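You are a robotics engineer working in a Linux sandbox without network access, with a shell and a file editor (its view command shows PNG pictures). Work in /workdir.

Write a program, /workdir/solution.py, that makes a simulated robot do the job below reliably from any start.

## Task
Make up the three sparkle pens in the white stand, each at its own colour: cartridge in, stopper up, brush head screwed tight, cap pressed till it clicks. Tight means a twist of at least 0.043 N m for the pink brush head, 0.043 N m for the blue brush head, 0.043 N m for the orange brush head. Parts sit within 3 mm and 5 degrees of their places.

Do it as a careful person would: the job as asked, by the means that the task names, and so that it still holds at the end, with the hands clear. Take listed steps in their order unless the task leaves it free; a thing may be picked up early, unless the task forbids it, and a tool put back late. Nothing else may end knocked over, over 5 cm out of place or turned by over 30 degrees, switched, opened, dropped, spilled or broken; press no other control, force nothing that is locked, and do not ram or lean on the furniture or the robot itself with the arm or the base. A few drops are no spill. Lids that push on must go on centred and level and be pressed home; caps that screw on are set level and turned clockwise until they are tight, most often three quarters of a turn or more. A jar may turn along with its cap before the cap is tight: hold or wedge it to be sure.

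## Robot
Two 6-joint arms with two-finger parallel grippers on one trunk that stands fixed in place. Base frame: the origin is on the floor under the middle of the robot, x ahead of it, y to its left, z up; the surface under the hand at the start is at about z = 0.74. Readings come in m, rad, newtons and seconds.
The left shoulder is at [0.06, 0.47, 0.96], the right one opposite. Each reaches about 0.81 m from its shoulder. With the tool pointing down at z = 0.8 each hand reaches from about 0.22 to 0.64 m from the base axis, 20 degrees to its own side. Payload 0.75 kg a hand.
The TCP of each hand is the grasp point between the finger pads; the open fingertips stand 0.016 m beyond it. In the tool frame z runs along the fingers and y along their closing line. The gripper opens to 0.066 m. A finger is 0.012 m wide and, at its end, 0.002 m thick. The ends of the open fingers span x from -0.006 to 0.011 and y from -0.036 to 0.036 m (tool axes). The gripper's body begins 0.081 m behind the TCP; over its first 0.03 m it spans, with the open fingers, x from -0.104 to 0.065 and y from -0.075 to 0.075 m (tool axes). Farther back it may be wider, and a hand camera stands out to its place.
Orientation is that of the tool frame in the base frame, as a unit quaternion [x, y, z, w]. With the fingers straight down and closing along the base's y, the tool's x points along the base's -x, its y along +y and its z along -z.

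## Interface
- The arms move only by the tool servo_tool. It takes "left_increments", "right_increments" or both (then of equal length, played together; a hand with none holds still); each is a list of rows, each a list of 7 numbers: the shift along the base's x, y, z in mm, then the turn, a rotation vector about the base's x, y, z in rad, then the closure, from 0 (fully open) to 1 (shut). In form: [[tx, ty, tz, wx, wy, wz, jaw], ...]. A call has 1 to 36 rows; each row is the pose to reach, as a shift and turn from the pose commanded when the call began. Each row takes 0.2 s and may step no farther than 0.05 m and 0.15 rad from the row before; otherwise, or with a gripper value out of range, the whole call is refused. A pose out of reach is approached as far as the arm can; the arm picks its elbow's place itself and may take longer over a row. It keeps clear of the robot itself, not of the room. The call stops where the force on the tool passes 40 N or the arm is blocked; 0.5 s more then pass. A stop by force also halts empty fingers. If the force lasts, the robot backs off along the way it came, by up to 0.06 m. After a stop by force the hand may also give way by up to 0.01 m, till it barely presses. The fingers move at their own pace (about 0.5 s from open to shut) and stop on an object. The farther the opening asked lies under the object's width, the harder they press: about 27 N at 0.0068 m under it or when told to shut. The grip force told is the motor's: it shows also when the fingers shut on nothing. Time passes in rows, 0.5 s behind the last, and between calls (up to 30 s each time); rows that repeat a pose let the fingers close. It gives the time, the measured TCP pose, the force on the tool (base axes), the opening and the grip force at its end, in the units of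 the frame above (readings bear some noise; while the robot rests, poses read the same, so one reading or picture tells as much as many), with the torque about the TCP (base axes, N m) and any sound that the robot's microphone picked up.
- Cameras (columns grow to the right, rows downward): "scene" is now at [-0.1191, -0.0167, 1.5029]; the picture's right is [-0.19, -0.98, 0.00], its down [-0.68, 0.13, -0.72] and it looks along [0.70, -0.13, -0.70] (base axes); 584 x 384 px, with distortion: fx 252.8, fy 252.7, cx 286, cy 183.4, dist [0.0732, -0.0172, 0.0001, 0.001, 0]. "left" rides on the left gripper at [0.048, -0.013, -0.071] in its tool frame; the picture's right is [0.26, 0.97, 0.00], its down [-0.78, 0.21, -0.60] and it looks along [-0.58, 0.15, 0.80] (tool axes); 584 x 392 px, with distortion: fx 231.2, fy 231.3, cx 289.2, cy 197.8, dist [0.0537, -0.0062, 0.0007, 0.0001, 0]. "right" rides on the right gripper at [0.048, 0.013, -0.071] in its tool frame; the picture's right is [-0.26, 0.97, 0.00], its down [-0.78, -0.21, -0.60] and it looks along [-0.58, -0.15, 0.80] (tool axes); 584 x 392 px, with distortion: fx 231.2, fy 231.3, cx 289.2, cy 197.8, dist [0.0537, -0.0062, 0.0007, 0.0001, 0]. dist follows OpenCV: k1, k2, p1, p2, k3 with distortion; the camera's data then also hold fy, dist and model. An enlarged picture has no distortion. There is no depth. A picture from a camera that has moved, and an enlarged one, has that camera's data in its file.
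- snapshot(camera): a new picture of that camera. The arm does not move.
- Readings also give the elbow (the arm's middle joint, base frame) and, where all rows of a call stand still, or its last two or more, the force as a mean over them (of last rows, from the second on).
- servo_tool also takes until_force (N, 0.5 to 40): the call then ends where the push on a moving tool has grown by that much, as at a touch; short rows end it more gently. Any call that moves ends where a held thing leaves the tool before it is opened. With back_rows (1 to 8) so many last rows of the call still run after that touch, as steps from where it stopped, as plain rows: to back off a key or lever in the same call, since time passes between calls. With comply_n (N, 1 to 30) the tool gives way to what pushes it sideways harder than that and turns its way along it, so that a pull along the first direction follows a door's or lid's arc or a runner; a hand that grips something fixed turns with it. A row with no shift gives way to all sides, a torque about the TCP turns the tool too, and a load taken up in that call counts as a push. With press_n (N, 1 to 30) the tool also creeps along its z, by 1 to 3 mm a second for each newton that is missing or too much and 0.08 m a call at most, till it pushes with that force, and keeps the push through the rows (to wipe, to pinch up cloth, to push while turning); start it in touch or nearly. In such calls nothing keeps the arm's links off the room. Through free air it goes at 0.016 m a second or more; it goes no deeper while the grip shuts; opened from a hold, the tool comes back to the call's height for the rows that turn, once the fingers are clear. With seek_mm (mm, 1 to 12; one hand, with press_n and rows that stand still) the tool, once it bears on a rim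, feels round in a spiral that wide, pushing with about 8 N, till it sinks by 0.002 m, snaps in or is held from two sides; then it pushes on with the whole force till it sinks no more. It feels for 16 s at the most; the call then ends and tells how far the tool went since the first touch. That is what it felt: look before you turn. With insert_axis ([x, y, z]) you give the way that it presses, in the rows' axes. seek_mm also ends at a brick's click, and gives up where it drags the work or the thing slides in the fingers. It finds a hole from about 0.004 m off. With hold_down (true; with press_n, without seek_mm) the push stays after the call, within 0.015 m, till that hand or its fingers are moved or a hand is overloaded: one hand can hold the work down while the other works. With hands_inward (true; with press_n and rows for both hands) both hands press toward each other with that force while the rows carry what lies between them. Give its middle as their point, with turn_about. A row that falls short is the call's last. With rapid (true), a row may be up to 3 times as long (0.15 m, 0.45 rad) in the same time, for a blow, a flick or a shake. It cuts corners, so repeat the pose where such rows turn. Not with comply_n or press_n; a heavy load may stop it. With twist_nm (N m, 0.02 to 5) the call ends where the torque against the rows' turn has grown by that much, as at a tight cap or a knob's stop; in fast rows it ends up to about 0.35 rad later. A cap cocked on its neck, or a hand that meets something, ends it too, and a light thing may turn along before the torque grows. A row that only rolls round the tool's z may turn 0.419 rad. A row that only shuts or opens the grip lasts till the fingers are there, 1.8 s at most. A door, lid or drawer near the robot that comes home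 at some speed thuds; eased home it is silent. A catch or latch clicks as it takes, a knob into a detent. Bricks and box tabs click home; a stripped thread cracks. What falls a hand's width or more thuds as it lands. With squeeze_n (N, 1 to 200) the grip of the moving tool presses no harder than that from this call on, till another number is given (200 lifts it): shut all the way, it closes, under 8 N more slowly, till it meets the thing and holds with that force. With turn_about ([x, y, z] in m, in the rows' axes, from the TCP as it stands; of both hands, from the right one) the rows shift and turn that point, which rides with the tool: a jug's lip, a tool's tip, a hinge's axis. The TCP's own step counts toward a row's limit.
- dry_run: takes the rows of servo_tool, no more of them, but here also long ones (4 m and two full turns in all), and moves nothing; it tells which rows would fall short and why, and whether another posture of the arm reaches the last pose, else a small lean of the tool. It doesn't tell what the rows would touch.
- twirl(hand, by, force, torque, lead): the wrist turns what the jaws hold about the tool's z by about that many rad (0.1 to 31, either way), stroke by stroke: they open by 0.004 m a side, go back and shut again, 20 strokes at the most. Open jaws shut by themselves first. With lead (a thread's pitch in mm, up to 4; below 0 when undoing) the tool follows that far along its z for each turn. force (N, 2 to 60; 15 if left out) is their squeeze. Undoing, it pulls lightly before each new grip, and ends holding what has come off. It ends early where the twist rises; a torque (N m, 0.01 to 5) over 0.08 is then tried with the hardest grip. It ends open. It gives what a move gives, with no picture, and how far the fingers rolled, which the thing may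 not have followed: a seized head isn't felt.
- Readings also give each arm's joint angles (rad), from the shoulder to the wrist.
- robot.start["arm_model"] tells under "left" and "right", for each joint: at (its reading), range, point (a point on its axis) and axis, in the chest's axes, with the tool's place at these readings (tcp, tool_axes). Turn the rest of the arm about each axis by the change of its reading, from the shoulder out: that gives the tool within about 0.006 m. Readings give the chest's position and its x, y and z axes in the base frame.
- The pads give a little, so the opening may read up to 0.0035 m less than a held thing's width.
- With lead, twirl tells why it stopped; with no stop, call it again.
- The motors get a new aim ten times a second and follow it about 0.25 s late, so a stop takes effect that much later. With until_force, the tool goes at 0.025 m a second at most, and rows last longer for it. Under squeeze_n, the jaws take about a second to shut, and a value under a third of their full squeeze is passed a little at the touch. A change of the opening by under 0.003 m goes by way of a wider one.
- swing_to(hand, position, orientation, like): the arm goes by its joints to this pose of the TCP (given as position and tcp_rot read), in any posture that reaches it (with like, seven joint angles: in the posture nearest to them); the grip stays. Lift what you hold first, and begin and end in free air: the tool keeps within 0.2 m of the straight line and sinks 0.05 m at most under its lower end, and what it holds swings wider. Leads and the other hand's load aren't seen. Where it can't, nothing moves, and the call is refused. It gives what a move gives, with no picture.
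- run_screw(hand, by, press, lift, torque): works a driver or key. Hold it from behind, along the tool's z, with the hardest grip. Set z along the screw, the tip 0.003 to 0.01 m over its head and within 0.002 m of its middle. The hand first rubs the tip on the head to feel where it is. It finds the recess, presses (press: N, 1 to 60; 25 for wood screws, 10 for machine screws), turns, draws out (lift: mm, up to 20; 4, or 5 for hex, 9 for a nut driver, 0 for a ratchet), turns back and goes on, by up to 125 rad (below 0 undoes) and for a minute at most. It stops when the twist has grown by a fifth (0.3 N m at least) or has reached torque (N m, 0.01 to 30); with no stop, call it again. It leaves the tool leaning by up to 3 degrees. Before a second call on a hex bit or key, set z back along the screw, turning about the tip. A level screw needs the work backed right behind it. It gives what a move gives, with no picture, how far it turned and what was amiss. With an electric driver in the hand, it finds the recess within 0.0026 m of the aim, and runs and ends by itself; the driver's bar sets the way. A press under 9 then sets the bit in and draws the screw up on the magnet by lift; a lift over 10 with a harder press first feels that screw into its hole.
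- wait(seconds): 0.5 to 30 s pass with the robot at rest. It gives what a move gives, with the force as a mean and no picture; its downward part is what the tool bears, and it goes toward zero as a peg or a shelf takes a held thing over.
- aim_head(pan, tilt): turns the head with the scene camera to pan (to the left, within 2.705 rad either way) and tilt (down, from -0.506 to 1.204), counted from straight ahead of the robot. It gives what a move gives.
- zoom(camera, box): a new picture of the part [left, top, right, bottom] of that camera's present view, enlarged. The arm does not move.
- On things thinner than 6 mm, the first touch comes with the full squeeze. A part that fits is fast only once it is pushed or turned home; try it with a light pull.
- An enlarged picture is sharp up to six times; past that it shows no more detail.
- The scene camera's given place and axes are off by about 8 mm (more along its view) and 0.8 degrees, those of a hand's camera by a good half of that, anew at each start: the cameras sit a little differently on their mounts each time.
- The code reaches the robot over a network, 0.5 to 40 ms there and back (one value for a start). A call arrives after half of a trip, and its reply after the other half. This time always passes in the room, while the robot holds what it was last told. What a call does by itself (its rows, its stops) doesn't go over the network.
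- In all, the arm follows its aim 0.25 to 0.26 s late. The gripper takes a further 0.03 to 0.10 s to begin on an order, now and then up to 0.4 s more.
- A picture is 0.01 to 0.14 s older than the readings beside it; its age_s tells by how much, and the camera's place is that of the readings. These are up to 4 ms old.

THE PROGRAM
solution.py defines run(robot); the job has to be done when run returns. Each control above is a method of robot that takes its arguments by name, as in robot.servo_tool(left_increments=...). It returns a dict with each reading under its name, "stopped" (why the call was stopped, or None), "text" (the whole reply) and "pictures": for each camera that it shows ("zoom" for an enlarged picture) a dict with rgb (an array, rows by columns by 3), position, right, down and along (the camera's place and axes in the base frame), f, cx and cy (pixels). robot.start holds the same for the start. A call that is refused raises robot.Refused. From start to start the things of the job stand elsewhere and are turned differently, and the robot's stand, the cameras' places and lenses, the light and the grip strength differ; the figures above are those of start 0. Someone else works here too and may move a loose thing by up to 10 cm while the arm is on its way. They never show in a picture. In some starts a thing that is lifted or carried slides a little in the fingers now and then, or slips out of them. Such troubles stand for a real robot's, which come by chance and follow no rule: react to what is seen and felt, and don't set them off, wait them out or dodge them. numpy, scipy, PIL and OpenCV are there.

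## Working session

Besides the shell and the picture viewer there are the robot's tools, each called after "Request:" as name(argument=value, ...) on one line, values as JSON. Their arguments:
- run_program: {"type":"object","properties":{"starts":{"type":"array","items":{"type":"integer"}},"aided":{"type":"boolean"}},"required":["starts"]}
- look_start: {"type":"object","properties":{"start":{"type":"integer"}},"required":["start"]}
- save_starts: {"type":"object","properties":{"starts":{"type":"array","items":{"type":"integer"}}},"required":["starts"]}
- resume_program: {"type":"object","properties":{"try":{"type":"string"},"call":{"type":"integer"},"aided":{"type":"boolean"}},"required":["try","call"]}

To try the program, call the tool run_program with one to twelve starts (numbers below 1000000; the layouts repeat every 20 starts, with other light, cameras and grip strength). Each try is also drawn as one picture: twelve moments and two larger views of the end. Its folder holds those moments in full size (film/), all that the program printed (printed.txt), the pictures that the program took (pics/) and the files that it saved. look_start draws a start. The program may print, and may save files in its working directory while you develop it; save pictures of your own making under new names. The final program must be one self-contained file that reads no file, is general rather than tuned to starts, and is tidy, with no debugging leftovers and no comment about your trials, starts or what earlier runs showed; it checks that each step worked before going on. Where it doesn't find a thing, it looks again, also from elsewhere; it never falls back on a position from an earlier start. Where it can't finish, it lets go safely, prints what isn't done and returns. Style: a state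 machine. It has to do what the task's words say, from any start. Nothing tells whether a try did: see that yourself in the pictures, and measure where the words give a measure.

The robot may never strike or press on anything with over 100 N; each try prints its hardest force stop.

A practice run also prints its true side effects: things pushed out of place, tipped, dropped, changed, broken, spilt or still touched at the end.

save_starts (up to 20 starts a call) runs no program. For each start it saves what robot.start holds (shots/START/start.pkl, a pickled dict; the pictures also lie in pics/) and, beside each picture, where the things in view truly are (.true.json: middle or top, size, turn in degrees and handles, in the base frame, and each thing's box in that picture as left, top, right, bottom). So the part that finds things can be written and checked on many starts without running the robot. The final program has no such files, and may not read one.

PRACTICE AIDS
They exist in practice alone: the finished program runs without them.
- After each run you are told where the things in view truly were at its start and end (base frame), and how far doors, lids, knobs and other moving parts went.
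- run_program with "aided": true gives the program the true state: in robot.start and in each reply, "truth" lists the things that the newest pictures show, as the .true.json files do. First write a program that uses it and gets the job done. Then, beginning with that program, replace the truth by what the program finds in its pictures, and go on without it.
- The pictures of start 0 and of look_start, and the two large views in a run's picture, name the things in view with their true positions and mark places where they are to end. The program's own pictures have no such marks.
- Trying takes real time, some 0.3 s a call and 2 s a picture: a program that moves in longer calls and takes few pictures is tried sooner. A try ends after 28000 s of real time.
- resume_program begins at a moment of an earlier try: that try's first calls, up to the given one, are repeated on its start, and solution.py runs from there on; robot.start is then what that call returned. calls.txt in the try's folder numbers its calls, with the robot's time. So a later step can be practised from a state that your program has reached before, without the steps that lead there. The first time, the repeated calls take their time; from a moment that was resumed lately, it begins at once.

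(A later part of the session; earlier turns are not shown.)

Request:
run_program(starts=[212,213,214,215,216,217,218,219,220,221,222,227])

```text
start 212: the program ran to its end; ended at 2076 s after 1604 calls; force stops 0; side effects: none; picture: runs/043_start212/film.png
truly, at the start (base frame, m): pink pen barrel middle [0.52, 0.13, 0.797], turned -90.0 degrees; pink ink cartridge middle [0.39, 0.075, 0.793], turned -90.0 degrees; blue pen barrel middle [0.52, 0.075, 0.797], turned -76.0 degrees; blue ink cartridge middle [0.39, 0.185, 0.793], turned -90.0 degrees; orange pen barrel middle [0.52, 0.185, 0.797], turned -110.0 degrees; orange ink cartridge middle [0.39, 0.13, 0.793], turned -90.0 degrees; pink brush head middle [0.544, -0.323, 0.776], turned -143.0 degrees; pink brush cap middle [0.39, -0.29, 0.77], turned -90.0 degrees; blue brush head middle [0.437, -0.234, 0.776], turned 80.0 degrees; blue brush cap middle [0.336, -0.372, 0.77], turned -174.0 degrees; orange brush head middle [0.562, -0.278, 0.776], turned -102.0 degrees; orange brush cap middle [0.381, -0.188, 0.77], turned 159.0 degrees; black project board middle [0.45, -0.08, 0.756], turned -90.0 degrees; pen stand middle [0.49, -0.08, 0.767], turned -90.0 degrees; address label middle [0.575, 0.36, 0.815], turned -90.0 degrees; red mailer right inner wall middle [0.41, 0.422, 0.741], turned to 0.0 degrees (shut 90.0, open 0.0)
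truly, at the end (base frame, m): pink pen barrel middle [0.491, -0.03, 0.803], turned -90.0 degrees; blue pen barrel middle [0.49, -0.08, 0.803], turned -151.0 degrees; orange pen barrel middle [0.49, -0.13, 0.803], turned -90.0 degrees; pink brush head middle [0.491, -0.03, 0.864], turned 35.0 degrees; pink brush cap middle [0.491, -0.03, 0.878], turned 133.0 degrees; blue brush head middle [0.49, -0.08, 0.864], turned -88.0 degrees; blue brush cap middle [0.49, -0.08, 0.878], turned 64.0 degrees; orange brush head middle [0.49, -0.13, 0.864], turned 108.0 degrees; orange brush cap middle [0.49, -0.13, 0.878], turned -171.0 degrees; red mailer front wall middle [0.324, 0.61, 0.741], turned to 0.0 degrees (shut 90.0, open 0.0); red mailer right front ear middle [0.325, 0.495, 0.741], turned to -0.0 degrees (shut 90.0, open 0.0); red mailer middle [0.41, 0.61, 0.741], turned -90.0 degrees; red mailer right outer wall middle [0.41, 0.487, 0.741], turned to -0.0 degrees (shut 90.0, open 0.0); red mailer left front ear middle [0.325, 0.725, 0.741], turned to -0.0 degrees (shut 90.0, open 0.0); red mailer right wall top middle [0.41, 0.454, 0.741], turned to 0.0 degrees (shut 90.0, open 0.0); red mailer right inner wall middle [0.41, 0.422, 0.741], turned to 0.0 degrees (shut 90.0, open 0.0)
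truly, parts that move: red mailer right inner wall turns from 90 (shut) to 0 (open) degrees: 0 at the start, 0 to 0 on the way, 0 at the end; red mailer front wall turns from 90 (shut) to 0 (open) degrees: 0 at the start, 0 to 0 on the way, 0 at the end; red mailer right front ear turns from 90 (shut) to 0 (open) degrees: -0 at the start, -0 to -0 on the way, -0 at the end; red mailer right outer wall turns from 90 (shut) to 0 (open) degrees: -0 at the start, -0 to -0 on the way, -0 at the end; red mailer right wall top turns from 90 (shut) to 0 (open) degrees: 0 at the start, 0 to 0 on the way, 0 at the end; red mailer left front ear turns from 90 (shut) to 0 (open) degrees: -0 at the start, -0 to -0 on the way, -0 at the end
orange barrel: in place
blue barrel: it does not go in
blue barrel: in place
pink barrel: in place
orange cartridge: in place
blue cartridge: in place
pink cartridge: in place
pink head: in place
blue head: in place
orange head: in place
pink cap: in place
blue cap: in place
orange cap: in place
All three pens are made up.

start 213: the program ran to its end; ended at 1869 s after 1548 calls; force stops 0; side effects: none; picture: runs/043_start213/film.png
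truly, at the start (base frame, m): pink pen barrel middle [0.47, 0.28, 0.797], turned -90.0 degrees; pink ink cartridge middle [0.34, 0.225, 0.793], turned -90.0 degrees; blue pen barrel middle [0.47, 0.225, 0.797], turned -76.0 degrees; blue ink cartridge middle [0.34, 0.335, 0.793], turned -90.0 degrees; orange pen barrel middle [0.47, 0.335, 0.797], turned -110.0 degrees; orange ink cartridge middle [0.34, 0.28, 0.793], turned -90.0 degrees; pink brush head middle [0.54, -0.185, 0.776], turned 24.0 degrees; pink brush cap middle [0.317, -0.118, 0.77], turned 48.0 degrees; blue brush head middle [0.39, -0.071, 0.776], turned -151.0 degrees; blue brush cap middle [0.291, -0.191, 0.77], turned 27.0 degrees; orange brush head middle [0.445, -0.123, 0.776], turned -109.0 degrees; orange brush cap middle [0.372, -0.027, 0.77], turned 49.0 degrees; pen stand middle [0.44, 0.07, 0.767], turned -90.0 degrees; black project board middle [0.4, 0.07, 0.756], turned -90.0 degrees; address label middle [0.526, 0.51, 0.815], turned -90.0 degrees; sparkle pen leaflet middle [0.707, 0.067, 0.873], turned -82.0 degrees
truly, at the end (base frame, m): pink pen barrel middle [0.44, 0.121, 0.803], turned -151.0 degrees; blue pen barrel middle [0.44, 0.071, 0.803], turned -151.0 degrees; orange pen barrel middle [0.44, 0.021, 0.803], turned -151.0 degrees; pink brush head middle [0.44, 0.121, 0.864], turned -98.0 degrees; pink brush cap middle [0.44, 0.121, 0.878], turned 63.0 degrees; blue brush head middle [0.44, 0.071, 0.864], turned -32.0 degrees; blue brush cap middle [0.44, 0.071, 0.878], turned -168.0 degrees; orange brush head middle [0.44, 0.021, 0.864], turned 131.0 degrees; orange brush cap middle [0.44, 0.021, 0.878], turned 79.0 degrees; red mailer right inner wall middle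 [0.36, 0.572, 0.741], turned to 0.0 degrees (shut 90.0, open 0.0); address label middle [0.526, 0.51, 0.815], turned -90.0 degrees; red mailer right wall top middle [0.36, 0.604, 0.741], turned to 0.0 degrees (shut 90.0, open 0.0); red mailer right outer wall middle [0.36, 0.637, 0.741], turned to -0.0 degrees (shut 90.0, open 0.0); red mailer right back ear middle [0.445, 0.645, 0.741], turned to 0.0 degrees (shut 90.0, open 0.0); label feeder middle [0.566, 0.51, 0.777], turned -90.0 degrees; red mailer right lid wing middle [0.531, 0.656, 0.741], turned to 0.0 degrees (shut 90.0, open 0.0)
truly, parts that move: red mailer right inner wall turns from 90 (shut) to 0 (open) degrees: 0 at the start, 0 to 0 on the way, 0 at the end; red mailer right wall top turns from 90 (shut) to 0 (open) degrees: 0 at the start, 0 to 0 on the way, 0 at the end; red mailer right front ear turns from 90 (shut) to 0 (open) degrees: -0 at the start, -0 to -0 on the way, -0 at the end; red mailer right outer wall turns from 90 (shut) to 0 (open) degrees: -0 at the start, -0 to -0 on the way, -0 at the end; red mailer right back ear turns from 90 (shut) to 0 (open) degrees: 0 at the start, 0 to 0 on the way, 0 at the end; red mailer right lid wing turns from 90 (shut) to 0 (open) degrees: 0 at the start, 0 to 0 on the way, 0 at the end; red mailer front wall turns from 90 (shut) to 0 (open) degrees: 0 at the start, 0 to 0 on the way, 0 at the end
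orange barrel: in place
blue barrel: in place
pink barrel: in place
orange cartridge: in place
blue cartridge: in place
pink cartridge: in place
pink head: in place
blue head: in place
orange head: in place
pink cap: in place
blue cap: in place
orange cap: in place
All three pens are made up.

start 214: the program ran to its end; ended at 1898 s after 1455 calls; force stops 0; side effects: none; picture: runs/043_start214/film.png
truly, at the start (base frame, m): pink pen barrel middle [0.52, 0.28, 0.797], turned -90.0 degrees; pink ink cartridge middle [0.39, 0.225, 0.793], turned -90.0 degrees; blue pen barrel middle [0.52, 0.225, 0.797], turned -76.0 degrees; blue ink cartridge middle [0.39, 0.335, 0.793], turned -90.0 degrees; orange pen barrel middle [0.52, 0.335, 0.797], turned -110.0 degrees; orange ink cartridge middle [0.39, 0.28, 0.793], turned -90.0 degrees; pink brush head middle [0.432, -0.252, 0.776], turned 63.0 degrees; pink brush cap middle [0.306, -0.139, 0.77], turned 108.0 degrees; blue brush head middle [0.406, -0.102, 0.776], turned 10.0 degrees; blue brush cap middle [0.319, -0.198, 0.77], turned -45.0 degrees; orange brush head middle [0.436, -0.161, 0.776], turned -146.0 degrees; orange brush cap middle [0.346, -0.099, 0.77], turned 25.0 degrees; black project board middle [0.45, 0.07, 0.756], turned -90.0 degrees; pen stand middle [0.49, 0.07, 0.767], turned -90.0 degrees; address label middle [0.576, 0.51, 0.815], turned -90.0 degrees; sparkle pen leaflet middle [0.769, 0.124, 0.873], turned -81.0 degrees
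truly, at the end (base frame, m): pink pen barrel middle [0.49, 0.12, 0.803], turned -150.0 degrees; blue pen barrel middle [0.49, 0.07, 0.803], turned -150.0 degrees; orange pen barrel middle [0.49, 0.02, 0.803], turned -151.0 degrees; pink brush head middle [0.49, 0.12, 0.864], turned -166.0 degrees; pink brush cap middle [0.49, 0.12, 0.878], turned 139.0 degrees; blue brush head middle [0.49, 0.07, 0.864], turned -125.0 degrees; blue brush cap middle [0.49, 0.07, 0.878], turned 149.0 degrees; orange brush head middle [0.49, 0.02, 0.864], turned -88.0 degrees; orange brush cap middle [0.49, 0.02, 0.878], turned 63.0 degrees; red mailer right front ear middle [0.325, 0.645, 0.741], turned to -0.0 degrees (shut 90.0, open 0.0); red mailer right inner wall middle [0.41, 0.572, 0.741], turned to 0.0 degrees (shut 90.0, open 0.0); red mailer right wall top middle [0.41, 0.604, 0.741], turned to 0.0 degrees (shut 90.0, open 0.0); red mailer right outer wall middle [0.41, 0.637, 0.741], turned to -0.0 degrees (shut 90.0, open 0.0); address label middle [0.576, 0.51, 0.815], turned -90.0 degrees; red mailer right back ear middle [0.495, 0.645, 0.741], turned to 0.0 degrees (shut 90.0, open 0.0); red mailer front wall middle [0.324, 0.76, 0.741], turned to 0.0 degrees (shut 90.0, open 0.0)
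truly, parts that move: red mailer right front ear turns from 90 (shut) to 0 (open) degrees: -0 at the start, -0 to -0 on the way, -0 at the end; red mailer right inner wall turns from 90 (shut) to 0 (open) degrees: 0 at the start, 0 to 0 on the way, 0 at the end; red mailer right wall top turns from 90 (shut) to 0 (open) degrees: 0 at the start, 0 to 0 on the way, 0 at the end; red mailer right outer wall turns from 90 (shut) to 0 (open) degrees: -0 at the start, -0 to -0 on the way, -0 at the end; red mailer right back ear turns from 90 (shut) to 0 (open) degrees: 0 at the start, 0 to 0 on the way, 0 at the end; red mailer front wall turns from 90 (shut) to 0 (open) degrees: 0 at the start, 0 to 0 on the way, 0 at the end
orange barrel: in place
blue barrel: in place
pink barrel: in place
orange cartridge: in place
blue cartridge: in place
pink cartridge: in place
pink head: in place
blue head: in place
orange head: in place
pink cap: in place
blue cap: in place
orange cap: in place
All three pens are made up.

start 215: the program ran to its end; ended at 1872 s after 1460 calls; force stops 0; side effects: none; picture: runs/043_start215/film.png
truly, at the start (base frame, m): pink pen barrel middle [0.42, 0.13, 0.797], turned -90.0 degrees; pink ink cartridge middle [0.29, 0.075, 0.793], turned -90.0 degrees; blue pen barrel middle [0.42, 0.075, 0.797], turned -76.0 degrees; blue ink cartridge middle [0.29, 0.185, 0.793], turned -90.0 degrees; orange pen barrel middle [0.42, 0.185, 0.797], turned -110.0 degrees; orange ink cartridge middle [0.29, 0.13, 0.793], turned -90.0 degrees; pink brush head middle [0.441, -0.478, 0.749], turned 163.0 degrees; pink brush cap middle [0.324, -0.311, 0.77], turned -147.0 degrees; blue brush head middle [0.475, -0.256, 0.776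], turned -115.0 degrees; blue brush cap middle [0.291, -0.383, 0.77], turned 165.0 degrees; orange brush head middle [0.462, -0.334, 0.776], turned 148.0 degrees; orange brush cap middle [0.322, -0.19, 0.77], turned 94.0 degrees; pen stand middle [0.39, -0.08, 0.767], turned -90.0 degrees; black project board middle [0.35, -0.08, 0.756], turned -90.0 degrees; sparkle pen leaflet middle [0.663, -0.049, 0.873], turned -92.0 degrees; address label middle [0.476, 0.36, 0.815], turned -90.0 degrees
truly, at the end (base frame, m): pink pen barrel middle [0.391, -0.03, 0.803], turned -91.0 degrees; blue pen barrel middle [0.39, -0.08, 0.803], turned -150.0 degrees; orange pen barrel middle [0.39, -0.13, 0.803], turned -30.0 degrees; pink brush head middle [0.391, -0.03, 0.864], turned 89.0 degrees; pink brush cap middle [0.391, -0.03, 0.878], turned 92.0 degrees; blue brush head middle [0.39, -0.08, 0.864], turned 32.0 degrees; blue brush cap middle [0.39, -0.08, 0.878], turned 45.0 degrees; orange brush head middle [0.39, -0.13, 0.864], turned -93.0 degrees; orange brush cap middle [0.39, -0.13, 0.878], turned 33.0 degrees; red mailer middle [0.31, 0.61, 0.741], turned -90.0 degrees; red mailer front wall middle [0.224, 0.61, 0.741], turned to 0.0 degrees (shut 90.0, open 0.0); red mailer right outer wall middle [0.31, 0.487, 0.741], turned to -0.0 degrees (shut 90.0, open 0.0); red mailer right front ear middle [0.225, 0.495, 0.741], turned to -0.0 degrees (shut 90.0, open 0.0); red mailer back wall middle [0.396, 0.61, 0.741], turned to -0.0 degrees (shut 90.0, open 0.0); red mailer right wall top middle [0.31, 0.454, 0.741], turned to 0.0 degrees (shut 90.0, open 0.0); red mailer right back ear middle [0.395, 0.495, 0.741], turned to 0.0 degrees (shut 90.0, open 0.0)
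truly, parts that move: red mailer right outer wall turns from 90 (shut) to 0 (open) degrees: -0 at the start, -0 to -0 on the way, -0 at the end; red mailer front wall turns from 90 (shut) to 0 (open) degrees: 0 at the start, 0 to 0 on the way, 0 at the end; red mailer right front ear turns from 90 (shut) to 0 (open) degrees: -0 at the start, -0 to -0 on the way, -0 at the end; red mailer right inner wall turns from 90 (shut) to 0 (open) degrees: 0 at the start, 0 to 0 on the way, 0 at the end; red mailer right wall top turns from 90 (shut) to 0 (open) degrees: 0 at the start, 0 to 0 on the way, 0 at the end; red mailer right back ear turns from 90 (shut) to 0 (open) degrees: 0 at the start, 0 to 0 on the way, 0 at the end; red mailer back wall turns from 90 (shut) to 0 (open) degrees: -0 at the start, -0 to -0 on the way, -0 at the end
orange barrel: in place
blue barrel: in place
pink barrel: in place
orange cartridge: in place
blue cartridge: in place
pink cartridge: in place
pink head: in place
blue head: in place
orange head: in place
pink cap: in place
blue cap: in place
orange cap: in place
All three pens are made up.

start 216: the program ran to its end; ended at 1890 s after 1422 calls; force stops 0; side effects: none; picture: runs/043_start216/film.png
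truly, at the start (base frame, m): pink pen barrel middle [0.47, 0.18, 0.797], turned -90.0 degrees; pink ink cartridge middle [0.34, 0.125, 0.793], turned -90.0 degrees; blue pen barrel middle [0.47, 0.125, 0.797], turned -76.0 degrees; blue ink cartridge middle [0.34, 0.235, 0.793], turned -90.0 degrees; orange pen barrel middle [0.47, 0.235, 0.797], turned -110.0 degrees; orange ink cartridge middle [0.34, 0.18, 0.793], turned -90.0 degrees; pink brush head middle [0.524, -0.301, 0.776], turned -32.0 degrees; pink brush cap middle [0.396, -0.243, 0.77], turned -53.0 degrees; blue brush head middle [0.438, -0.194, 0.776], turned 28.0 degrees; blue brush cap middle [0.284, -0.281, 0.77], turned -177.0 degrees; orange brush head middle [0.517, -0.246, 0.776], turned 83.0 degrees; orange brush cap middle [0.302, -0.135, 0.77], turned -48.0 degrees; pen stand middle [0.44, -0.03, 0.767], turned -90.0 degrees; black project board middle [0.4, -0.03, 0.756], turned -90.0 degrees; address label middle [0.526, 0.41, 0.815], turned -90.0 degrees
truly, at the end (base frame, m): pink pen barrel middle [0.44, 0.02, 0.803], turned -90.0 degrees; blue pen barrel middle [0.44, -0.029, 0.803], turned -151.0 degrees; orange pen barrel middle [0.44, -0.079, 0.803], turned -90.0 degrees; pink brush head middle [0.44, 0.02, 0.864], turned 133.0 degrees; pink brush cap middle [0.44, 0.02, 0.878], turned 174.0 degrees; blue brush head middle [0.44, -0.029, 0.864], turned -93.0 degrees; blue brush cap middle [0.44, -0.029, 0.878], turned 32.0 degrees; orange brush head middle [0.44, -0.079, 0.864], turned -85.0 degrees; orange brush cap middle [0.44, -0.079, 0.878], turned 146.0 degrees; red mailer right front ear middle [0.275, 0.545, 0.741], turned to -0.0 degrees (shut 90.0, open 0.0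); red mailer right outer wall middle [0.36, 0.537, 0.741], turned to -0.0 degrees (shut 90.0, open 0.0); red mailer right wall top middle [0.36, 0.504, 0.741], turned to 0.0 degrees (shut 90.0, open 0.0); red mailer front wall middle [0.274, 0.66, 0.741], turned to 0.0 degrees (shut 90.0, open 0.0); red mailer right inner wall middle [0.36, 0.472, 0.741], turned to 0.0 degrees (shut 90.0, open 0.0); red mailer middle [0.36, 0.66, 0.741], turned -90.0 degrees; red mailer right back ear middle [0.445, 0.545, 0.741], turned to 0.0 degrees (shut 90.0, open 0.0)
truly, parts that move: red mailer right front ear turns from 90 (shut) to 0 (open) degrees: -0 at the start, -0 to -0 on the way, -0 at the end; red mailer right outer wall turns from 90 (shut) to 0 (open) degrees: -0 at the start, -0 to -0 on the way, -0 at the end; red mailer right wall top turns from 90 (shut) to 0 (open) degrees: 0 at the start, 0 to 0 on the way, 0 at the end; red mailer right inner wall turns from 90 (shut) to 0 (open) degrees: 0 at the start, 0 to 0 on the way, 0 at the end; red mailer front wall turns from 90 (shut) to 0 (open) degrees: 0 at the start, 0 to 0 on the way, 0 at the end; red mailer right back ear turns from 90 (shut) to 0 (open) degrees: 0 at the start, 0 to 0 on the way, 0 at the end
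orange barrel: in place
blue barrel: in place
pink barrel: in place
orange cartridge: in place
blue cartridge: in place
pink cartridge: in place
pink head: in place
blue head: in place
orange head: in place
pink cap: in place
blue cap: in place
orange cap: in place
All three pens are made up.

start 217: the program ran to its end; ended at 1903 s after 1470 calls; force stops 0; side effects: none; picture: runs/043_start217/film.png
truly, at the start (base frame, m): pink pen barrel middle [0.47, 0.23, 0.797], turned -90.0 degrees; pink ink cartridge middle [0.34, 0.175, 0.793], turned -90.0 degrees; blue pen barrel middle [0.47, 0.175, 0.797], turned -76.0 degrees; blue ink cartridge middle [0.34, 0.285, 0.793], turned -90.0 degrees; orange pen barrel middle [0.47, 0.285, 0.797], turned -110.0 degrees; orange ink cartridge middle [0.34, 0.23, 0.793], turned -90.0 degrees; pink brush head middle [0.412, -0.286, 0.776], turned 27.0 degrees; pink brush cap middle [0.285, -0.134, 0.77], turned -119.0 degrees; blue brush head middle [0.485, -0.109, 0.776], turned -80.0 degrees; blue brush cap middle [0.363, -0.233, 0.77], turned -108.0 degrees; orange brush head middle [0.507, -0.159, 0.776], turned -28.0 degrees; orange brush cap middle [0.304, -0.067, 0.77], turned 117.0 degrees; pen stand middle [0.44, 0.02, 0.767], turned -90.0 degrees; black project board middle [0.4, 0.02, 0.756], turned -90.0 degrees; address label middle [0.526, 0.46, 0.815], turned -90.0 degrees; label feeder middle [0.566, 0.46, 0.777], turned -90.0 degrees
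truly, at the end (base frame, m): pink pen barrel middle [0.44, 0.07, 0.803], turned -90.0 degrees; blue pen barrel middle [0.44, 0.02, 0.803], turned -150.0 degrees; orange pen barrel middle [0.44, -0.03, 0.803], turned -91.0 degrees; pink brush head middle [0.44, 0.07, 0.864], turned 86.0 degrees; pink brush cap middle [0.44, 0.07, 0.878], turned 122.0 degrees; blue brush head middle [0.44, 0.02, 0.864], turned 102.0 degrees; blue brush cap middle [0.44, 0.02, 0.878], turned 117.0 degrees; orange brush head middle [0.44, -0.03, 0.864], turned 167.0 degrees; orange brush cap middle [0.44, -0.03, 0.878], turned 57.0 degrees; red mailer right wall top middle [0.36, 0.554, 0.741], turned to 0.0 degrees (shut 90.0, open 0.0); red mailer right front ear middle [0.275, 0.595, 0.741], turned to -0.0 degrees (shut 90.0, open 0.0); red mailer right outer wall middle [0.36, 0.587, 0.741], turned to -0.0 degrees (shut 90.0, open 0.0); red mailer right inner wall middle [0.36, 0.522, 0.741], turned to 0.0 degrees (shut 90.0, open 0.0); address label middle [0.526, 0.46, 0.815], turned -90.0 degrees; red mailer right back ear middle [0.445, 0.595, 0.741], turned to 0.0 degrees (shut 90.0, open 0.0); red mailer front wall middle [0.274, 0.71, 0.741], turned to 0.0 degrees (shut 90.0, open 0.0)
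truly, parts that move: red mailer right front ear turns from 90 (shut) to 0 (open) degrees: -0 at the start, -0 to -0 on the way, -0 at the end; red mailer right wall top turns from 90 (shut) to 0 (open) degrees: 0 at the start, 0 to 0 on the way, 0 at the end; red mailer right outer wall turns from 90 (shut) to 0 (open) degrees: -0 at the start, -0 to -0 on the way, -0 at the end; red mailer right inner wall turns from 90 (shut) to 0 (open) degrees: 0 at the start, 0 to 0 on the way, 0 at the end; red mailer right back ear turns from 90 (shut) to 0 (open) degrees: 0 at the start, 0 to 0 on the way, 0 at the end; red mailer front wall turns from 90 (shut) to 0 (open) degrees: 0 at the start, 0 to 0 on the way, 0 at the end
orange barrel: in place
blue barrel: in place
pink barrel: in place
orange cartridge: in place
blue cartridge: in place
pink cartridge: in place
pink head: in place
blue head: in place
orange head: in place
pink cap: in place
blue cap: in place
orange cap: in place
All three pens are made up.

start 218: the program ran to its end; ended at 1877 s after 1436 calls; force stops 0; side effects: none; picture: runs/043_start218/film.png
truly, at the start (base frame, m): pink pen barrel middle [0.47, 0.23, 0.797], turned -90.0 degrees; pink ink cartridge middle [0.34, 0.175, 0.793], turned -90.0 degrees; blue pen barrel middle [0.47, 0.175, 0.797], turned -76.0 degrees; blue ink cartridge middle [0.34, 0.285, 0.793], turned -90.0 degrees; orange pen barrel middle [0.47, 0.285, 0.797], turned -110.0 degrees; orange ink cartridge middle [0.34, 0.23, 0.793], turned -90.0 degrees; pink brush head middle [0.518, -0.229, 0.776], turned -174.0 degrees; pink brush cap middle [0.414, -0.17, 0.77], turned -127.0 degrees; blue brush head middle [0.455, -0.088, 0.776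], turned -32.0 degrees; blue brush cap middle [0.42, -0.207, 0.77], turned 57.0 degrees; orange brush head middle [0.596, -0.158, 0.749], turned 91.0 degrees; orange brush cap middle [0.37, -0.13, 0.77], turned 38.0 degrees; pen stand middle [0.44, 0.02, 0.767], turned -90.0 degrees; black project board middle [0.4, 0.02, 0.756], turned -90.0 degrees; address label middle [0.526, 0.46, 0.815], turned -90.0 degrees
truly, at the end (base frame, m): pink pen barrel middle [0.44, 0.07, 0.803], turned -91.0 degrees; blue pen barrel middle [0.44, 0.02, 0.803], turned -152.0 degrees; orange pen barrel middle [0.44, -0.03, 0.803], turned -90.0 degrees; pink brush head middle [0.441, 0.07, 0.864], turned 137.0 degrees; pink brush cap middle [0.441, 0.07, 0.878], turned -21.0 degrees; blue brush head middle [0.44, 0.02, 0.864], turned 101.0 degrees; blue brush cap middle [0.44, 0.02, 0.878], turned 118.0 degrees; orange brush head middle [0.44, -0.03, 0.864], turned -90.0 degrees; orange brush cap middle [0.44, -0.03, 0.878], turned 83.0 degrees; red mailer right front ear middle [0.275, 0.595, 0.741], turned to -0.0 degrees (shut 90.0, open 0.0); red mailer right wall top middle [0.36, 0.554, 0.741], turned to 0.0 degrees (shut 90.0, open 0.0); red mailer right outer wall middle [0.36, 0.587, 0.741], turned to -0.0 degrees (shut 90.0, open 0.0); red mailer right inner wall middle [0.36, 0.522, 0.741], turned to 0.0 degrees (shut 90.0, open 0.0); address label middle [0.526, 0.46, 0.815], turned -90.0 degrees; red mailer front wall middle [0.274, 0.71, 0.741], turned to 0.0 degrees (shut 90.0, open 0.0); red mailer right back ear middle [0.445, 0.595, 0.741], turned to 0.0 degrees (shut 90.0, open 0.0)
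truly, parts that move: red mailer right front ear turns from 90 (shut) to 0 (open) degrees: -0 at the start, -0 to -0 on the way, -0 at the end; red mailer right wall top turns from 90 (shut) to 0 (open) degrees: 0 at the start, 0 to 0 on the way, 0 at the end; red mailer right outer wall turns from 90 (shut) to 0 (open) degrees: -0 at the start, -0 to -0 on the way, -0 at the end; red mailer right inner wall turns from 90 (shut) to 0 (open) degrees: 0 at the start, 0 to 0 on the way, 0 at the end; red mailer right back ear turns from 90 (shut) to 0 (open) degrees: 0 at the start, 0 to 0 on the way, 0 at the end; red mailer front wall turns from 90 (shut) to 0 (open) degrees: 0 at the start, 0 to 0 on the way, 0 at the end
orange barrel: in place
blue barrel: in place
pink barrel: in place
orange cartridge: in place
blue cartridge: in place
pink cartridge: in place
pink head: in place
blue head: in place
orange head: in place
pink cap: in place
blue cap: in place
orange cap: in place
All three pens are made up.

start 219: the program ran to its end; ended at 1828 s after 1335 calls; force stops 0; side effects: none; picture: runs/043_start219/film.png
truly, at the start (base frame, m): pink pen barrel middle [0.47, 0.28, 0.797], turned -90.0 degrees; pink ink cartridge middle [0.34, 0.225, 0.793], turned -90.0 degrees; blue pen barrel middle [0.47, 0.225, 0.797], turned -76.0 degrees; blue ink cartridge middle [0.34, 0.335, 0.793], turned -90.0 degrees; orange pen barrel middle [0.47, 0.335, 0.797], turned -110.0 degrees; orange ink cartridge middle [0.34, 0.28, 0.793], turned -90.0 degrees; pink brush head middle [0.381, -0.213, 0.776], turned -139.0 degrees; pink brush cap middle [0.275, -0.087, 0.77], turned 59.0 degrees; blue brush head middle [0.399, -0.069, 0.776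], turned 134.0 degrees; blue brush cap middle [0.289, -0.162, 0.77], turned 105.0 degrees; orange brush head middle [0.475, -0.101, 0.776], turned 169.0 degrees; orange brush cap middle [0.355, 0.024, 0.77], turned 118.0 degrees; pen stand middle [0.44, 0.07, 0.767], turned -90.0 degrees; black project board middle [0.4, 0.07, 0.756], turned -90.0 degrees; address label middle [0.526, 0.51, 0.815], turned -90.0 degrees; sparkle pen leaflet middle [0.731, 0.125, 0.873], turned -87.0 degrees
truly, at the end (base frame, m): pink pen barrel middle [0.44, 0.12, 0.803], turned -90.0 degrees; blue pen barrel middle [0.44, 0.07, 0.803], turned -151.0 degrees; orange pen barrel middle [0.44, 0.02, 0.803], turned -151.0 degrees; pink brush head middle [0.44, 0.12, 0.864], turned -136.0 degrees; pink brush cap middle [0.44, 0.12, 0.878], turned 102.0 degrees; blue brush head middle [0.44, 0.07, 0.864], turned 13.0 degrees; blue brush cap middle [0.44, 0.07, 0.878], turned 165.0 degrees; orange brush head middle [0.44, 0.02, 0.864], turned -72.0 degrees; orange brush cap middle [0.44, 0.02, 0.878], turned 129.0 degrees; red mailer right inner wall middle [0.36, 0.572, 0.741], turned to 0.0 degrees (shut 90.0, open 0.0); red mailer right front ear middle [0.275, 0.645, 0.741], turned to -0.0 degrees (shut 90.0, open 0.0); red mailer right wall top middle [0.36, 0.604, 0.741], turned to 0.0 degrees (shut 90.0, open 0.0); red mailer right outer wall middle [0.36, 0.637, 0.741], turned to -0.0 degrees (shut 90.0, open 0.0); address label middle [0.526, 0.51, 0.815], turned -90.0 degrees; red mailer right back ear middle [0.445, 0.645, 0.741], turned to 0.0 degrees (shut 90.0, open 0.0); red mailer front wall middle [0.274, 0.76, 0.741], turned to 0.0 degrees (shut 90.0, open 0.0)
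truly, parts that move: red mailer right inner wall turns from 90 (shut) to 0 (open) degrees: 0 at the start, 0 to 0 on the way, 0 at the end; red mailer right wall top turns from 90 (shut) to 0 (open) degrees: 0 at the start, 0 to 0 on the way, 0 at the end; red mailer right front ear turns from 90 (shut) to 0 (open) degrees: -0 at the start, -0 to -0 on the way, -0 at the end; red mailer right outer wall turns from 90 (shut) to 0 (open) degrees: -0 at the start, -0 to -0 on the way, -0 at the end; red mailer right back ear turns from 90 (shut) to 0 (open) degrees: 0 at the start, 0 to 0 on the way, 0 at the end; red mailer front wall turns from 90 (shut) to 0 (open) degrees: 0 at the start, 0 to 0 on the way, 0 at the end
orange barrel: in place
blue barrel: in place
pink barrel: in place
orange cartridge: in place
blue cartridge: in place
pink cartridge: in place
pink head: in place
blue head: in place
orange head: in place
pink cap: in place
blue cap: in place
orange cap: in place
All three pens are made up.

start 220: the program ran to its end; ended at 2003 s after 1648 calls; force stops 0; side effects: none; picture: runs/043_start220/film.png
truly, at the start (base frame, m): pink pen barrel middle [0.52, 0.28, 0.797], turned -90.0 degrees; pink ink cartridge middle [0.39, 0.225, 0.793], turned -90.0 degrees; blue pen barrel middle [0.52, 0.225, 0.797], turned -76.0 degrees; blue ink cartridge middle [0.39, 0.335, 0.793], turned -90.0 degrees; orange pen barrel middle [0.52, 0.335, 0.797], turned -110.0 degrees; orange ink cartridge middle [0.39, 0.28, 0.793], turned -90.0 degrees; pink brush head middle [0.431, -0.209, 0.776], turned -115.0 degrees; pink brush cap middle [0.352, -0.178, 0.77], turned -11.0 degrees; blue brush head middle [0.524, -0.039, 0.776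], turned 66.0 degrees; blue brush cap middle [0.342, -0.25, 0.77], turned -121.0 degrees; orange brush head middle [0.476, -0.133, 0.776], turned 12.0 degrees; orange brush cap middle [0.345, -0.04, 0.77], turned 142.0 degrees; black project board middle [0.45, 0.07, 0.756], turned -90.0 degrees; pen stand middle [0.49, 0.07, 0.767], turned -90.0 degrees; address label middle [0.575, 0.51, 0.815], turned -90.0 degrees; sparkle pen leaflet middle [0.775, 0.155, 0.873], turned -100.0 degrees
truly, at the end (base frame, m): pink pen barrel middle [0.491, 0.12, 0.803], turned -150.0 degrees; blue pen barrel middle [0.49, 0.071, 0.803], turned -150.0 degrees; orange pen barrel middle [0.49, 0.021, 0.803], turned -90.0 degrees; pink brush head middle [0.491, 0.12, 0.864], turned -24.0 degrees; pink brush cap middle [0.491, 0.12, 0.878], turned -55.0 degrees; blue brush head middle [0.49, 0.071, 0.864], turned -142.0 degrees; blue brush cap middle [0.49, 0.071, 0.878], turned 31.0 degrees; orange brush head middle [0.49, 0.021, 0.864], turned -119.0 degrees; orange brush cap middle [0.49, 0.021, 0.878], turned -127.0 degrees; red mailer right front ear middle [0.325, 0.645, 0.741], turned to -0.0 degrees (shut 90.0, open 0.0); red mailer right inner wall middle [0.41, 0.572, 0.741], turned to 0.0 degrees (shut 90.0, open 0.0); red mailer right wall top middle [0.41, 0.604, 0.741], turned to 0.0 degrees (shut 90.0, open 0.0); red mailer right outer wall middle [0.41, 0.637, 0.741], turned to -0.0 degrees (shut 90.0, open 0.0); address label middle [0.575, 0.51, 0.815], turned -90.0 degrees; red mailer right back ear middle [0.494, 0.645, 0.741], turned to 0.0 degrees (shut 90.0, open 0.0); red mailer front wall middle [0.324, 0.76, 0.741], turned to 0.0 degrees (shut 90.0, open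 0.0)
truly, parts that move: red mailer right front ear turns from 90 (shut) to 0 (open) degrees: -0 at the start, -0 to -0 on the way, -0 at the end; red mailer right inner wall turns from 90 (shut) to 0 (open) degrees: 0 at the start, 0 to 0 on the way, 0 at the end; red mailer right wall top turns from 90 (shut) to 0 (open) degrees: 0 at the start, 0 to 0 on the way, 0 at the end; red mailer right outer wall turns from 90 (shut) to 0 (open) degrees: -0 at the start, -0 to -0 on the way, -0 at the end; red mailer right back ear turns from 90 (shut) to 0 (open) degrees: 0 at the start, 0 to 0 on the way, 0 at the end; red mailer front wall turns from 90 (shut) to 0 (open) degrees: 0 at the start, 0 to 0 on the way, 0 at the end
orange barrel: in place
blue barrel: in place
pink barrel: in place
orange cartridge: in place
blue cartridge: in place
pink cartridge: in place
pink head: in place
blue head: in place
orange head: in place
pink cap: in place
blue cap: in place
orange cap: in place
All three pens are made up.

start 221: the program ran to its end; ended at 1835 s after 1442 calls; force stops 0; side effects: none; picture: runs/043_start221/film.png
truly, at the start (base frame, m): pink pen barrel middle [0.47, 0.33, 0.797], turned -90.0 degrees; pink ink cartridge middle [0.34, 0.275, 0.793], turned -90.0 degrees; blue pen barrel middle [0.47, 0.275, 0.797], turned -76.0 degrees; blue ink cartridge middle [0.34, 0.385, 0.793], turned -90.0 degrees; orange pen barrel middle [0.47, 0.385, 0.797], turned -110.0 degrees; orange ink cartridge middle [0.34, 0.33, 0.793], turned -90.0 degrees; pink brush head middle [0.563, -0.177, 0.776], turned -168.0 degrees; pink brush cap middle [0.373, -0.111, 0.77], turned -152.0 degrees; blue brush head middle [0.517, -0.059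, 0.776], turned -88.0 degrees; blue brush cap middle [0.365, -0.187, 0.77], turned -94.0 degrees; orange brush head middle [0.564, -0.119, 0.776], turned -32.0 degrees; orange brush cap middle [0.314, -0.071, 0.77], turned -104.0 degrees; address label middle [0.526, 0.56, 0.815], turned -90.0 degrees; pen stand middle [0.44, 0.12, 0.767], turned -90.0 degrees; black project board middle [0.4, 0.12, 0.756], turned -90.0 degrees; label feeder middle [0.566, 0.56, 0.777], turned -90.0 degrees
truly, at the end (base frame, m): pink pen barrel middle [0.441, 0.17, 0.803], turned -150.0 degrees; blue pen barrel middle [0.44, 0.12, 0.803], turned -150.0 degrees; orange pen barrel middle [0.44, 0.07, 0.803], turned -151.0 degrees; pink brush head middle [0.441, 0.17, 0.864], turned -16.0 degrees; pink brush cap middle [0.441, 0.17, 0.878], turned -123.0 degrees; blue brush head middle [0.44, 0.12, 0.864], turned 167.0 degrees; blue brush cap middle [0.44, 0.12, 0.878], turned 133.0 degrees; orange brush head middle [0.44, 0.07, 0.864], turned 116.0 degrees; orange brush cap middle [0.44, 0.07, 0.878], turned -58.0 degrees; address label middle [0.526, 0.56, 0.815], turned -90.0 degrees; red mailer right inner wall middle [0.36, 0.622, 0.741], turned to 0.0 degrees (shut 90.0, open 0.0); red mailer right wall top middle [0.36, 0.654, 0.741], turned to 0.0 degrees (shut 90.0, open 0.0); red mailer right front ear middle [0.275, 0.695, 0.741], turned to -0.0 degrees (shut 90.0, open 0.0); red mailer right outer wall middle [0.36, 0.687, 0.741], turned to -0.0 degrees (shut 90.0, open 0.0); red mailer right back ear middle [0.445, 0.695, 0.741], turned to 0.0 degrees (shut 90.0, open 0.0); label feeder middle [0.566, 0.56, 0.777], turned -90.0 degrees
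truly, parts that move: red mailer right inner wall turns from 90 (shut) to 0 (open) degrees: 0 at the start, 0 to 0 on the way, 0 at the end; red mailer right wall top turns from 90 (shut) to 0 (open) degrees: 0 at the start, 0 to 0 on the way, 0 at the end; red mailer right front ear turns from 90 (shut) to 0 (open) degrees: -0 at the start, -0 to -0 on the way, -0 at the end; red mailer right outer wall turns from 90 (shut) to 0 (open) degrees: -0 at the start, -0 to -0 on the way, -0 at the end; red mailer right back ear turns from 90 (shut) to 0 (open) degrees: 0 at the start, 0 to 0 on the way, 0 at the end
orange barrel: in place
blue barrel: in place
pink barrel: in place
orange cartridge: in place
blue cartridge: in place
pink cartridge: in place
pink head: in place
blue head: in place
orange head: the fingers met something
orange head: in place
pink cap: in place
blue cap: in place
orange cap: in place
All three pens are made up.

start 222: the program ran to its end; ended at 1831 s after 1424 calls; force stops 0; side effects: none; picture: runs/043_start222/film.png
truly, at the start (base frame, m): pink pen barrel middle [0.52, 0.23, 0.797], turned -90.0 degrees; pink ink cartridge middle [0.39, 0.175, 0.793], turned -90.0 degrees; blue pen barrel middle [0.52, 0.175, 0.797], turned -76.0 degrees; blue ink cartridge middle [0.39, 0.285, 0.793], turned -90.0 degrees; orange pen barrel middle [0.52, 0.285, 0.797], turned -110.0 degrees; orange ink cartridge middle [0.39, 0.23, 0.793], turned -90.0 degrees; pink brush head middle [0.49, -0.23, 0.776], turned -117.0 degrees; pink brush cap middle [0.293, -0.209, 0.77], turned 95.0 degrees; blue brush head middle [0.52, -0.135, 0.776], turned -90.0 degrees; blue brush cap middle [0.382, -0.336, 0.77], turned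 -38.0 degrees; orange brush head middle [0.529, -0.172, 0.776], turned -13.0 degrees; orange brush cap middle [0.438, -0.138, 0.77], turned -19.0 degrees; black project board middle [0.45, 0.02, 0.756], turned -90.0 degrees; pen stand middle [0.49, 0.02, 0.767], turned -90.0 degrees
truly, at the end (base frame, m): pink pen barrel middle [0.491, 0.071, 0.803], turned -90.0 degrees; blue pen barrel middle [0.49, 0.021, 0.803], turned -150.0 degrees; orange pen barrel middle [0.49, -0.03, 0.803], turned -90.0 degrees; pink brush head middle [0.491, 0.071, 0.864], turned 154.0 degrees; pink brush cap middle [0.491, 0.071, 0.878], turned -145.0 degrees; blue brush head middle [0.49, 0.021, 0.864], turned 150.0 degrees; blue brush cap middle [0.49, 0.021, 0.878], turned 111.0 degrees; orange brush head middle [0.49, -0.029, 0.864], turned 153.0 degrees; orange brush cap middle [0.49, -0.029, 0.878], turned -64.0 degrees; red mailer right front ear middle [0.325, 0.595, 0.741], turned to -0.0 degrees (shut 90.0, open 0.0); red mailer right wall top middle [0.41, 0.554, 0.741], turned to 0.0 degrees (shut 90.0, open 0.0); red mailer right outer wall middle [0.41, 0.587, 0.741], turned to -0.0 degrees (shut 90.0, open 0.0); red mailer right inner wall middle [0.41, 0.522, 0.741], turned to 0.0 degrees (shut 90.0, open 0.0); red mailer front wall middle [0.324, 0.71, 0.741], turned to 0.0 degrees (shut 90.0, open 0.0); red mailer middle [0.41, 0.71, 0.741], turned -90.0 degrees; red mailer right back ear middle [0.495, 0.595, 0.741], turned to 0.0 degrees (shut 90.0, open 0.0)
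truly, parts that move: red mailer right front ear turns from 90 (shut) to 0 (open) degrees: -0 at the start, -0 to -0 on the way, -0 at the end; red mailer right wall top turns from 90 (shut) to 0 (open) degrees: 0 at the start, 0 to 0 on the way, 0 at the end; red mailer right outer wall turns from 90 (shut) to 0 (open) degrees: -0 at the start, -0 to -0 on the way, -0 at the end; red mailer right inner wall turns from 90 (shut) to 0 (open) degrees: 0 at the start, 0 to 0 on the way, 0 at the end; red mailer front wall turns from 90 (shut) to 0 (open) degrees: 0 at the start, 0 to 0 on the way, 0 at the end; red mailer right back ear turns from 90 (shut) to 0 (open) degrees: 0 at the start, 0 to 0 on the way, 0 at the end
orange barrel: in place
blue barrel: in place
pink barrel: in place
orange cartridge: in place
blue cartridge: in place
pink cartridge: in place
pink head: in place
blue head: in place
orange head: in place
pink cap: in place
blue cap: in place
orange cap: in place
All three pens are made up.

start 227: the program ran to its end; ended at 1861 s after 1446 calls; force stops 0; side effects: none; picture: runs/043_start227/film.png
truly, at the start (base frame, m): pink pen barrel middle [0.47, 0.18, 0.797], turned -90.0 degrees; pink ink cartridge middle [0.34, 0.125, 0.793], turned -90.0 degrees; blue pen barrel middle [0.47, 0.125, 0.797], turned -76.0 degrees; blue ink cartridge middle [0.34, 0.235, 0.793], turned -90.0 degrees; orange pen barrel middle [0.47, 0.235, 0.797], turned -110.0 degrees; orange ink cartridge middle [0.34, 0.18, 0.793], turned -90.0 degrees; pink brush head middle [0.47, -0.366, 0.776], turned 33.0 degrees; pink brush cap middle [0.418, -0.225, 0.77], turned 1.0 degrees; blue brush head middle [0.458, -0.194, 0.776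], turned 21.0 degrees; blue brush cap middle [0.398, -0.341, 0.77], turned 172.0 degrees; orange brush head middle [0.468, -0.274, 0.776], turned 91.0 degrees; orange brush cap middle [0.416, -0.171, 0.77], turned 167.0 degrees; pen stand middle [0.44, -0.03, 0.767], turned -90.0 degrees; black project board middle [0.4, -0.03, 0.756], turned -90.0 degrees; sparkle pen leaflet middle [0.704, 0.057, 0.873], turned -90.0 degrees; address label middle [0.525, 0.41, 0.815], turned -90.0 degrees
truly, at the end (base frame, m): pink pen barrel middle [0.441, 0.02, 0.803], turned -90.0 degrees; blue pen barrel middle [0.44, -0.03, 0.803], turned -152.0 degrees; orange pen barrel middle [0.44, -0.08, 0.803], turned -30.0 degrees; pink brush head middle [0.441, 0.02, 0.864], turned 168.0 degrees; pink brush cap middle [0.441, 0.02, 0.878], turned -45.0 degrees; blue brush head middle [0.44, -0.03, 0.864], turned 23.0 degrees; blue brush cap middle [0.44, -0.03, 0.878], turned -9.0 degrees; orange brush head middle [0.44, -0.08, 0.864], turned 60.0 degrees; orange brush cap middle [0.44, -0.08, 0.878], turned 124.0 degrees; red mailer right front ear middle [0.275, 0.545, 0.741], turned to -0.0 degrees (shut 90.0, open 0.0); red mailer right outer wall middle [0.36, 0.537, 0.741], turned to -0.0 degrees (shut 90.0, open 0.0); red mailer front wall middle [0.274, 0.66, 0.741], turned to 0.0 degrees (shut 90.0, open 0.0); red mailer right wall top middle [0.36, 0.504, 0.741], turned to 0.0 degrees (shut 90.0, open 0.0); red mailer middle [0.36, 0.66, 0.741], turned -90.0 degrees; red mailer right inner wall middle [0.36, 0.472, 0.741], turned to 0.0 degrees (shut 90.0, open 0.0); red mailer right back ear middle [0.444, 0.545, 0.741], turned to 0.0 degrees (shut 90.0, open 0.0)
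truly, parts that move: red mailer right front ear turns from 90 (shut) to 0 (open) degrees: -0 at the start, -0 to -0 on the way, -0 at the end; red mailer right outer wall turns from 90 (shut) to 0 (open) degrees: -0 at the start, -0 to -0 on the way, -0 at the end; red mailer right wall top turns from 90 (shut) to 0 (open) degrees: 0 at the start, 0 to 0 on the way, 0 at the end; red mailer front wall turns from 90 (shut) to 0 (open) degrees: 0 at the start, 0 to 0 on the way, 0 at the end; red mailer right inner wall turns from 90 (shut) to 0 (open) degrees: 0 at the start, 0 to 0 on the way, 0 at the end; red mailer right back ear turns from 90 (shut) to 0 (open) degrees: 0 at the start, 0 to 0 on the way, 0 at the end
orange barrel: in place
blue barrel: in place
pink barrel: in place
orange cartridge: in place
blue cartridge: in place
pink cartridge: in place
pink head: in place
blue head: in place
orange head: in place
pink cap: in place
blue cap: in place
orange cap: in place
All three pens are made up.
```

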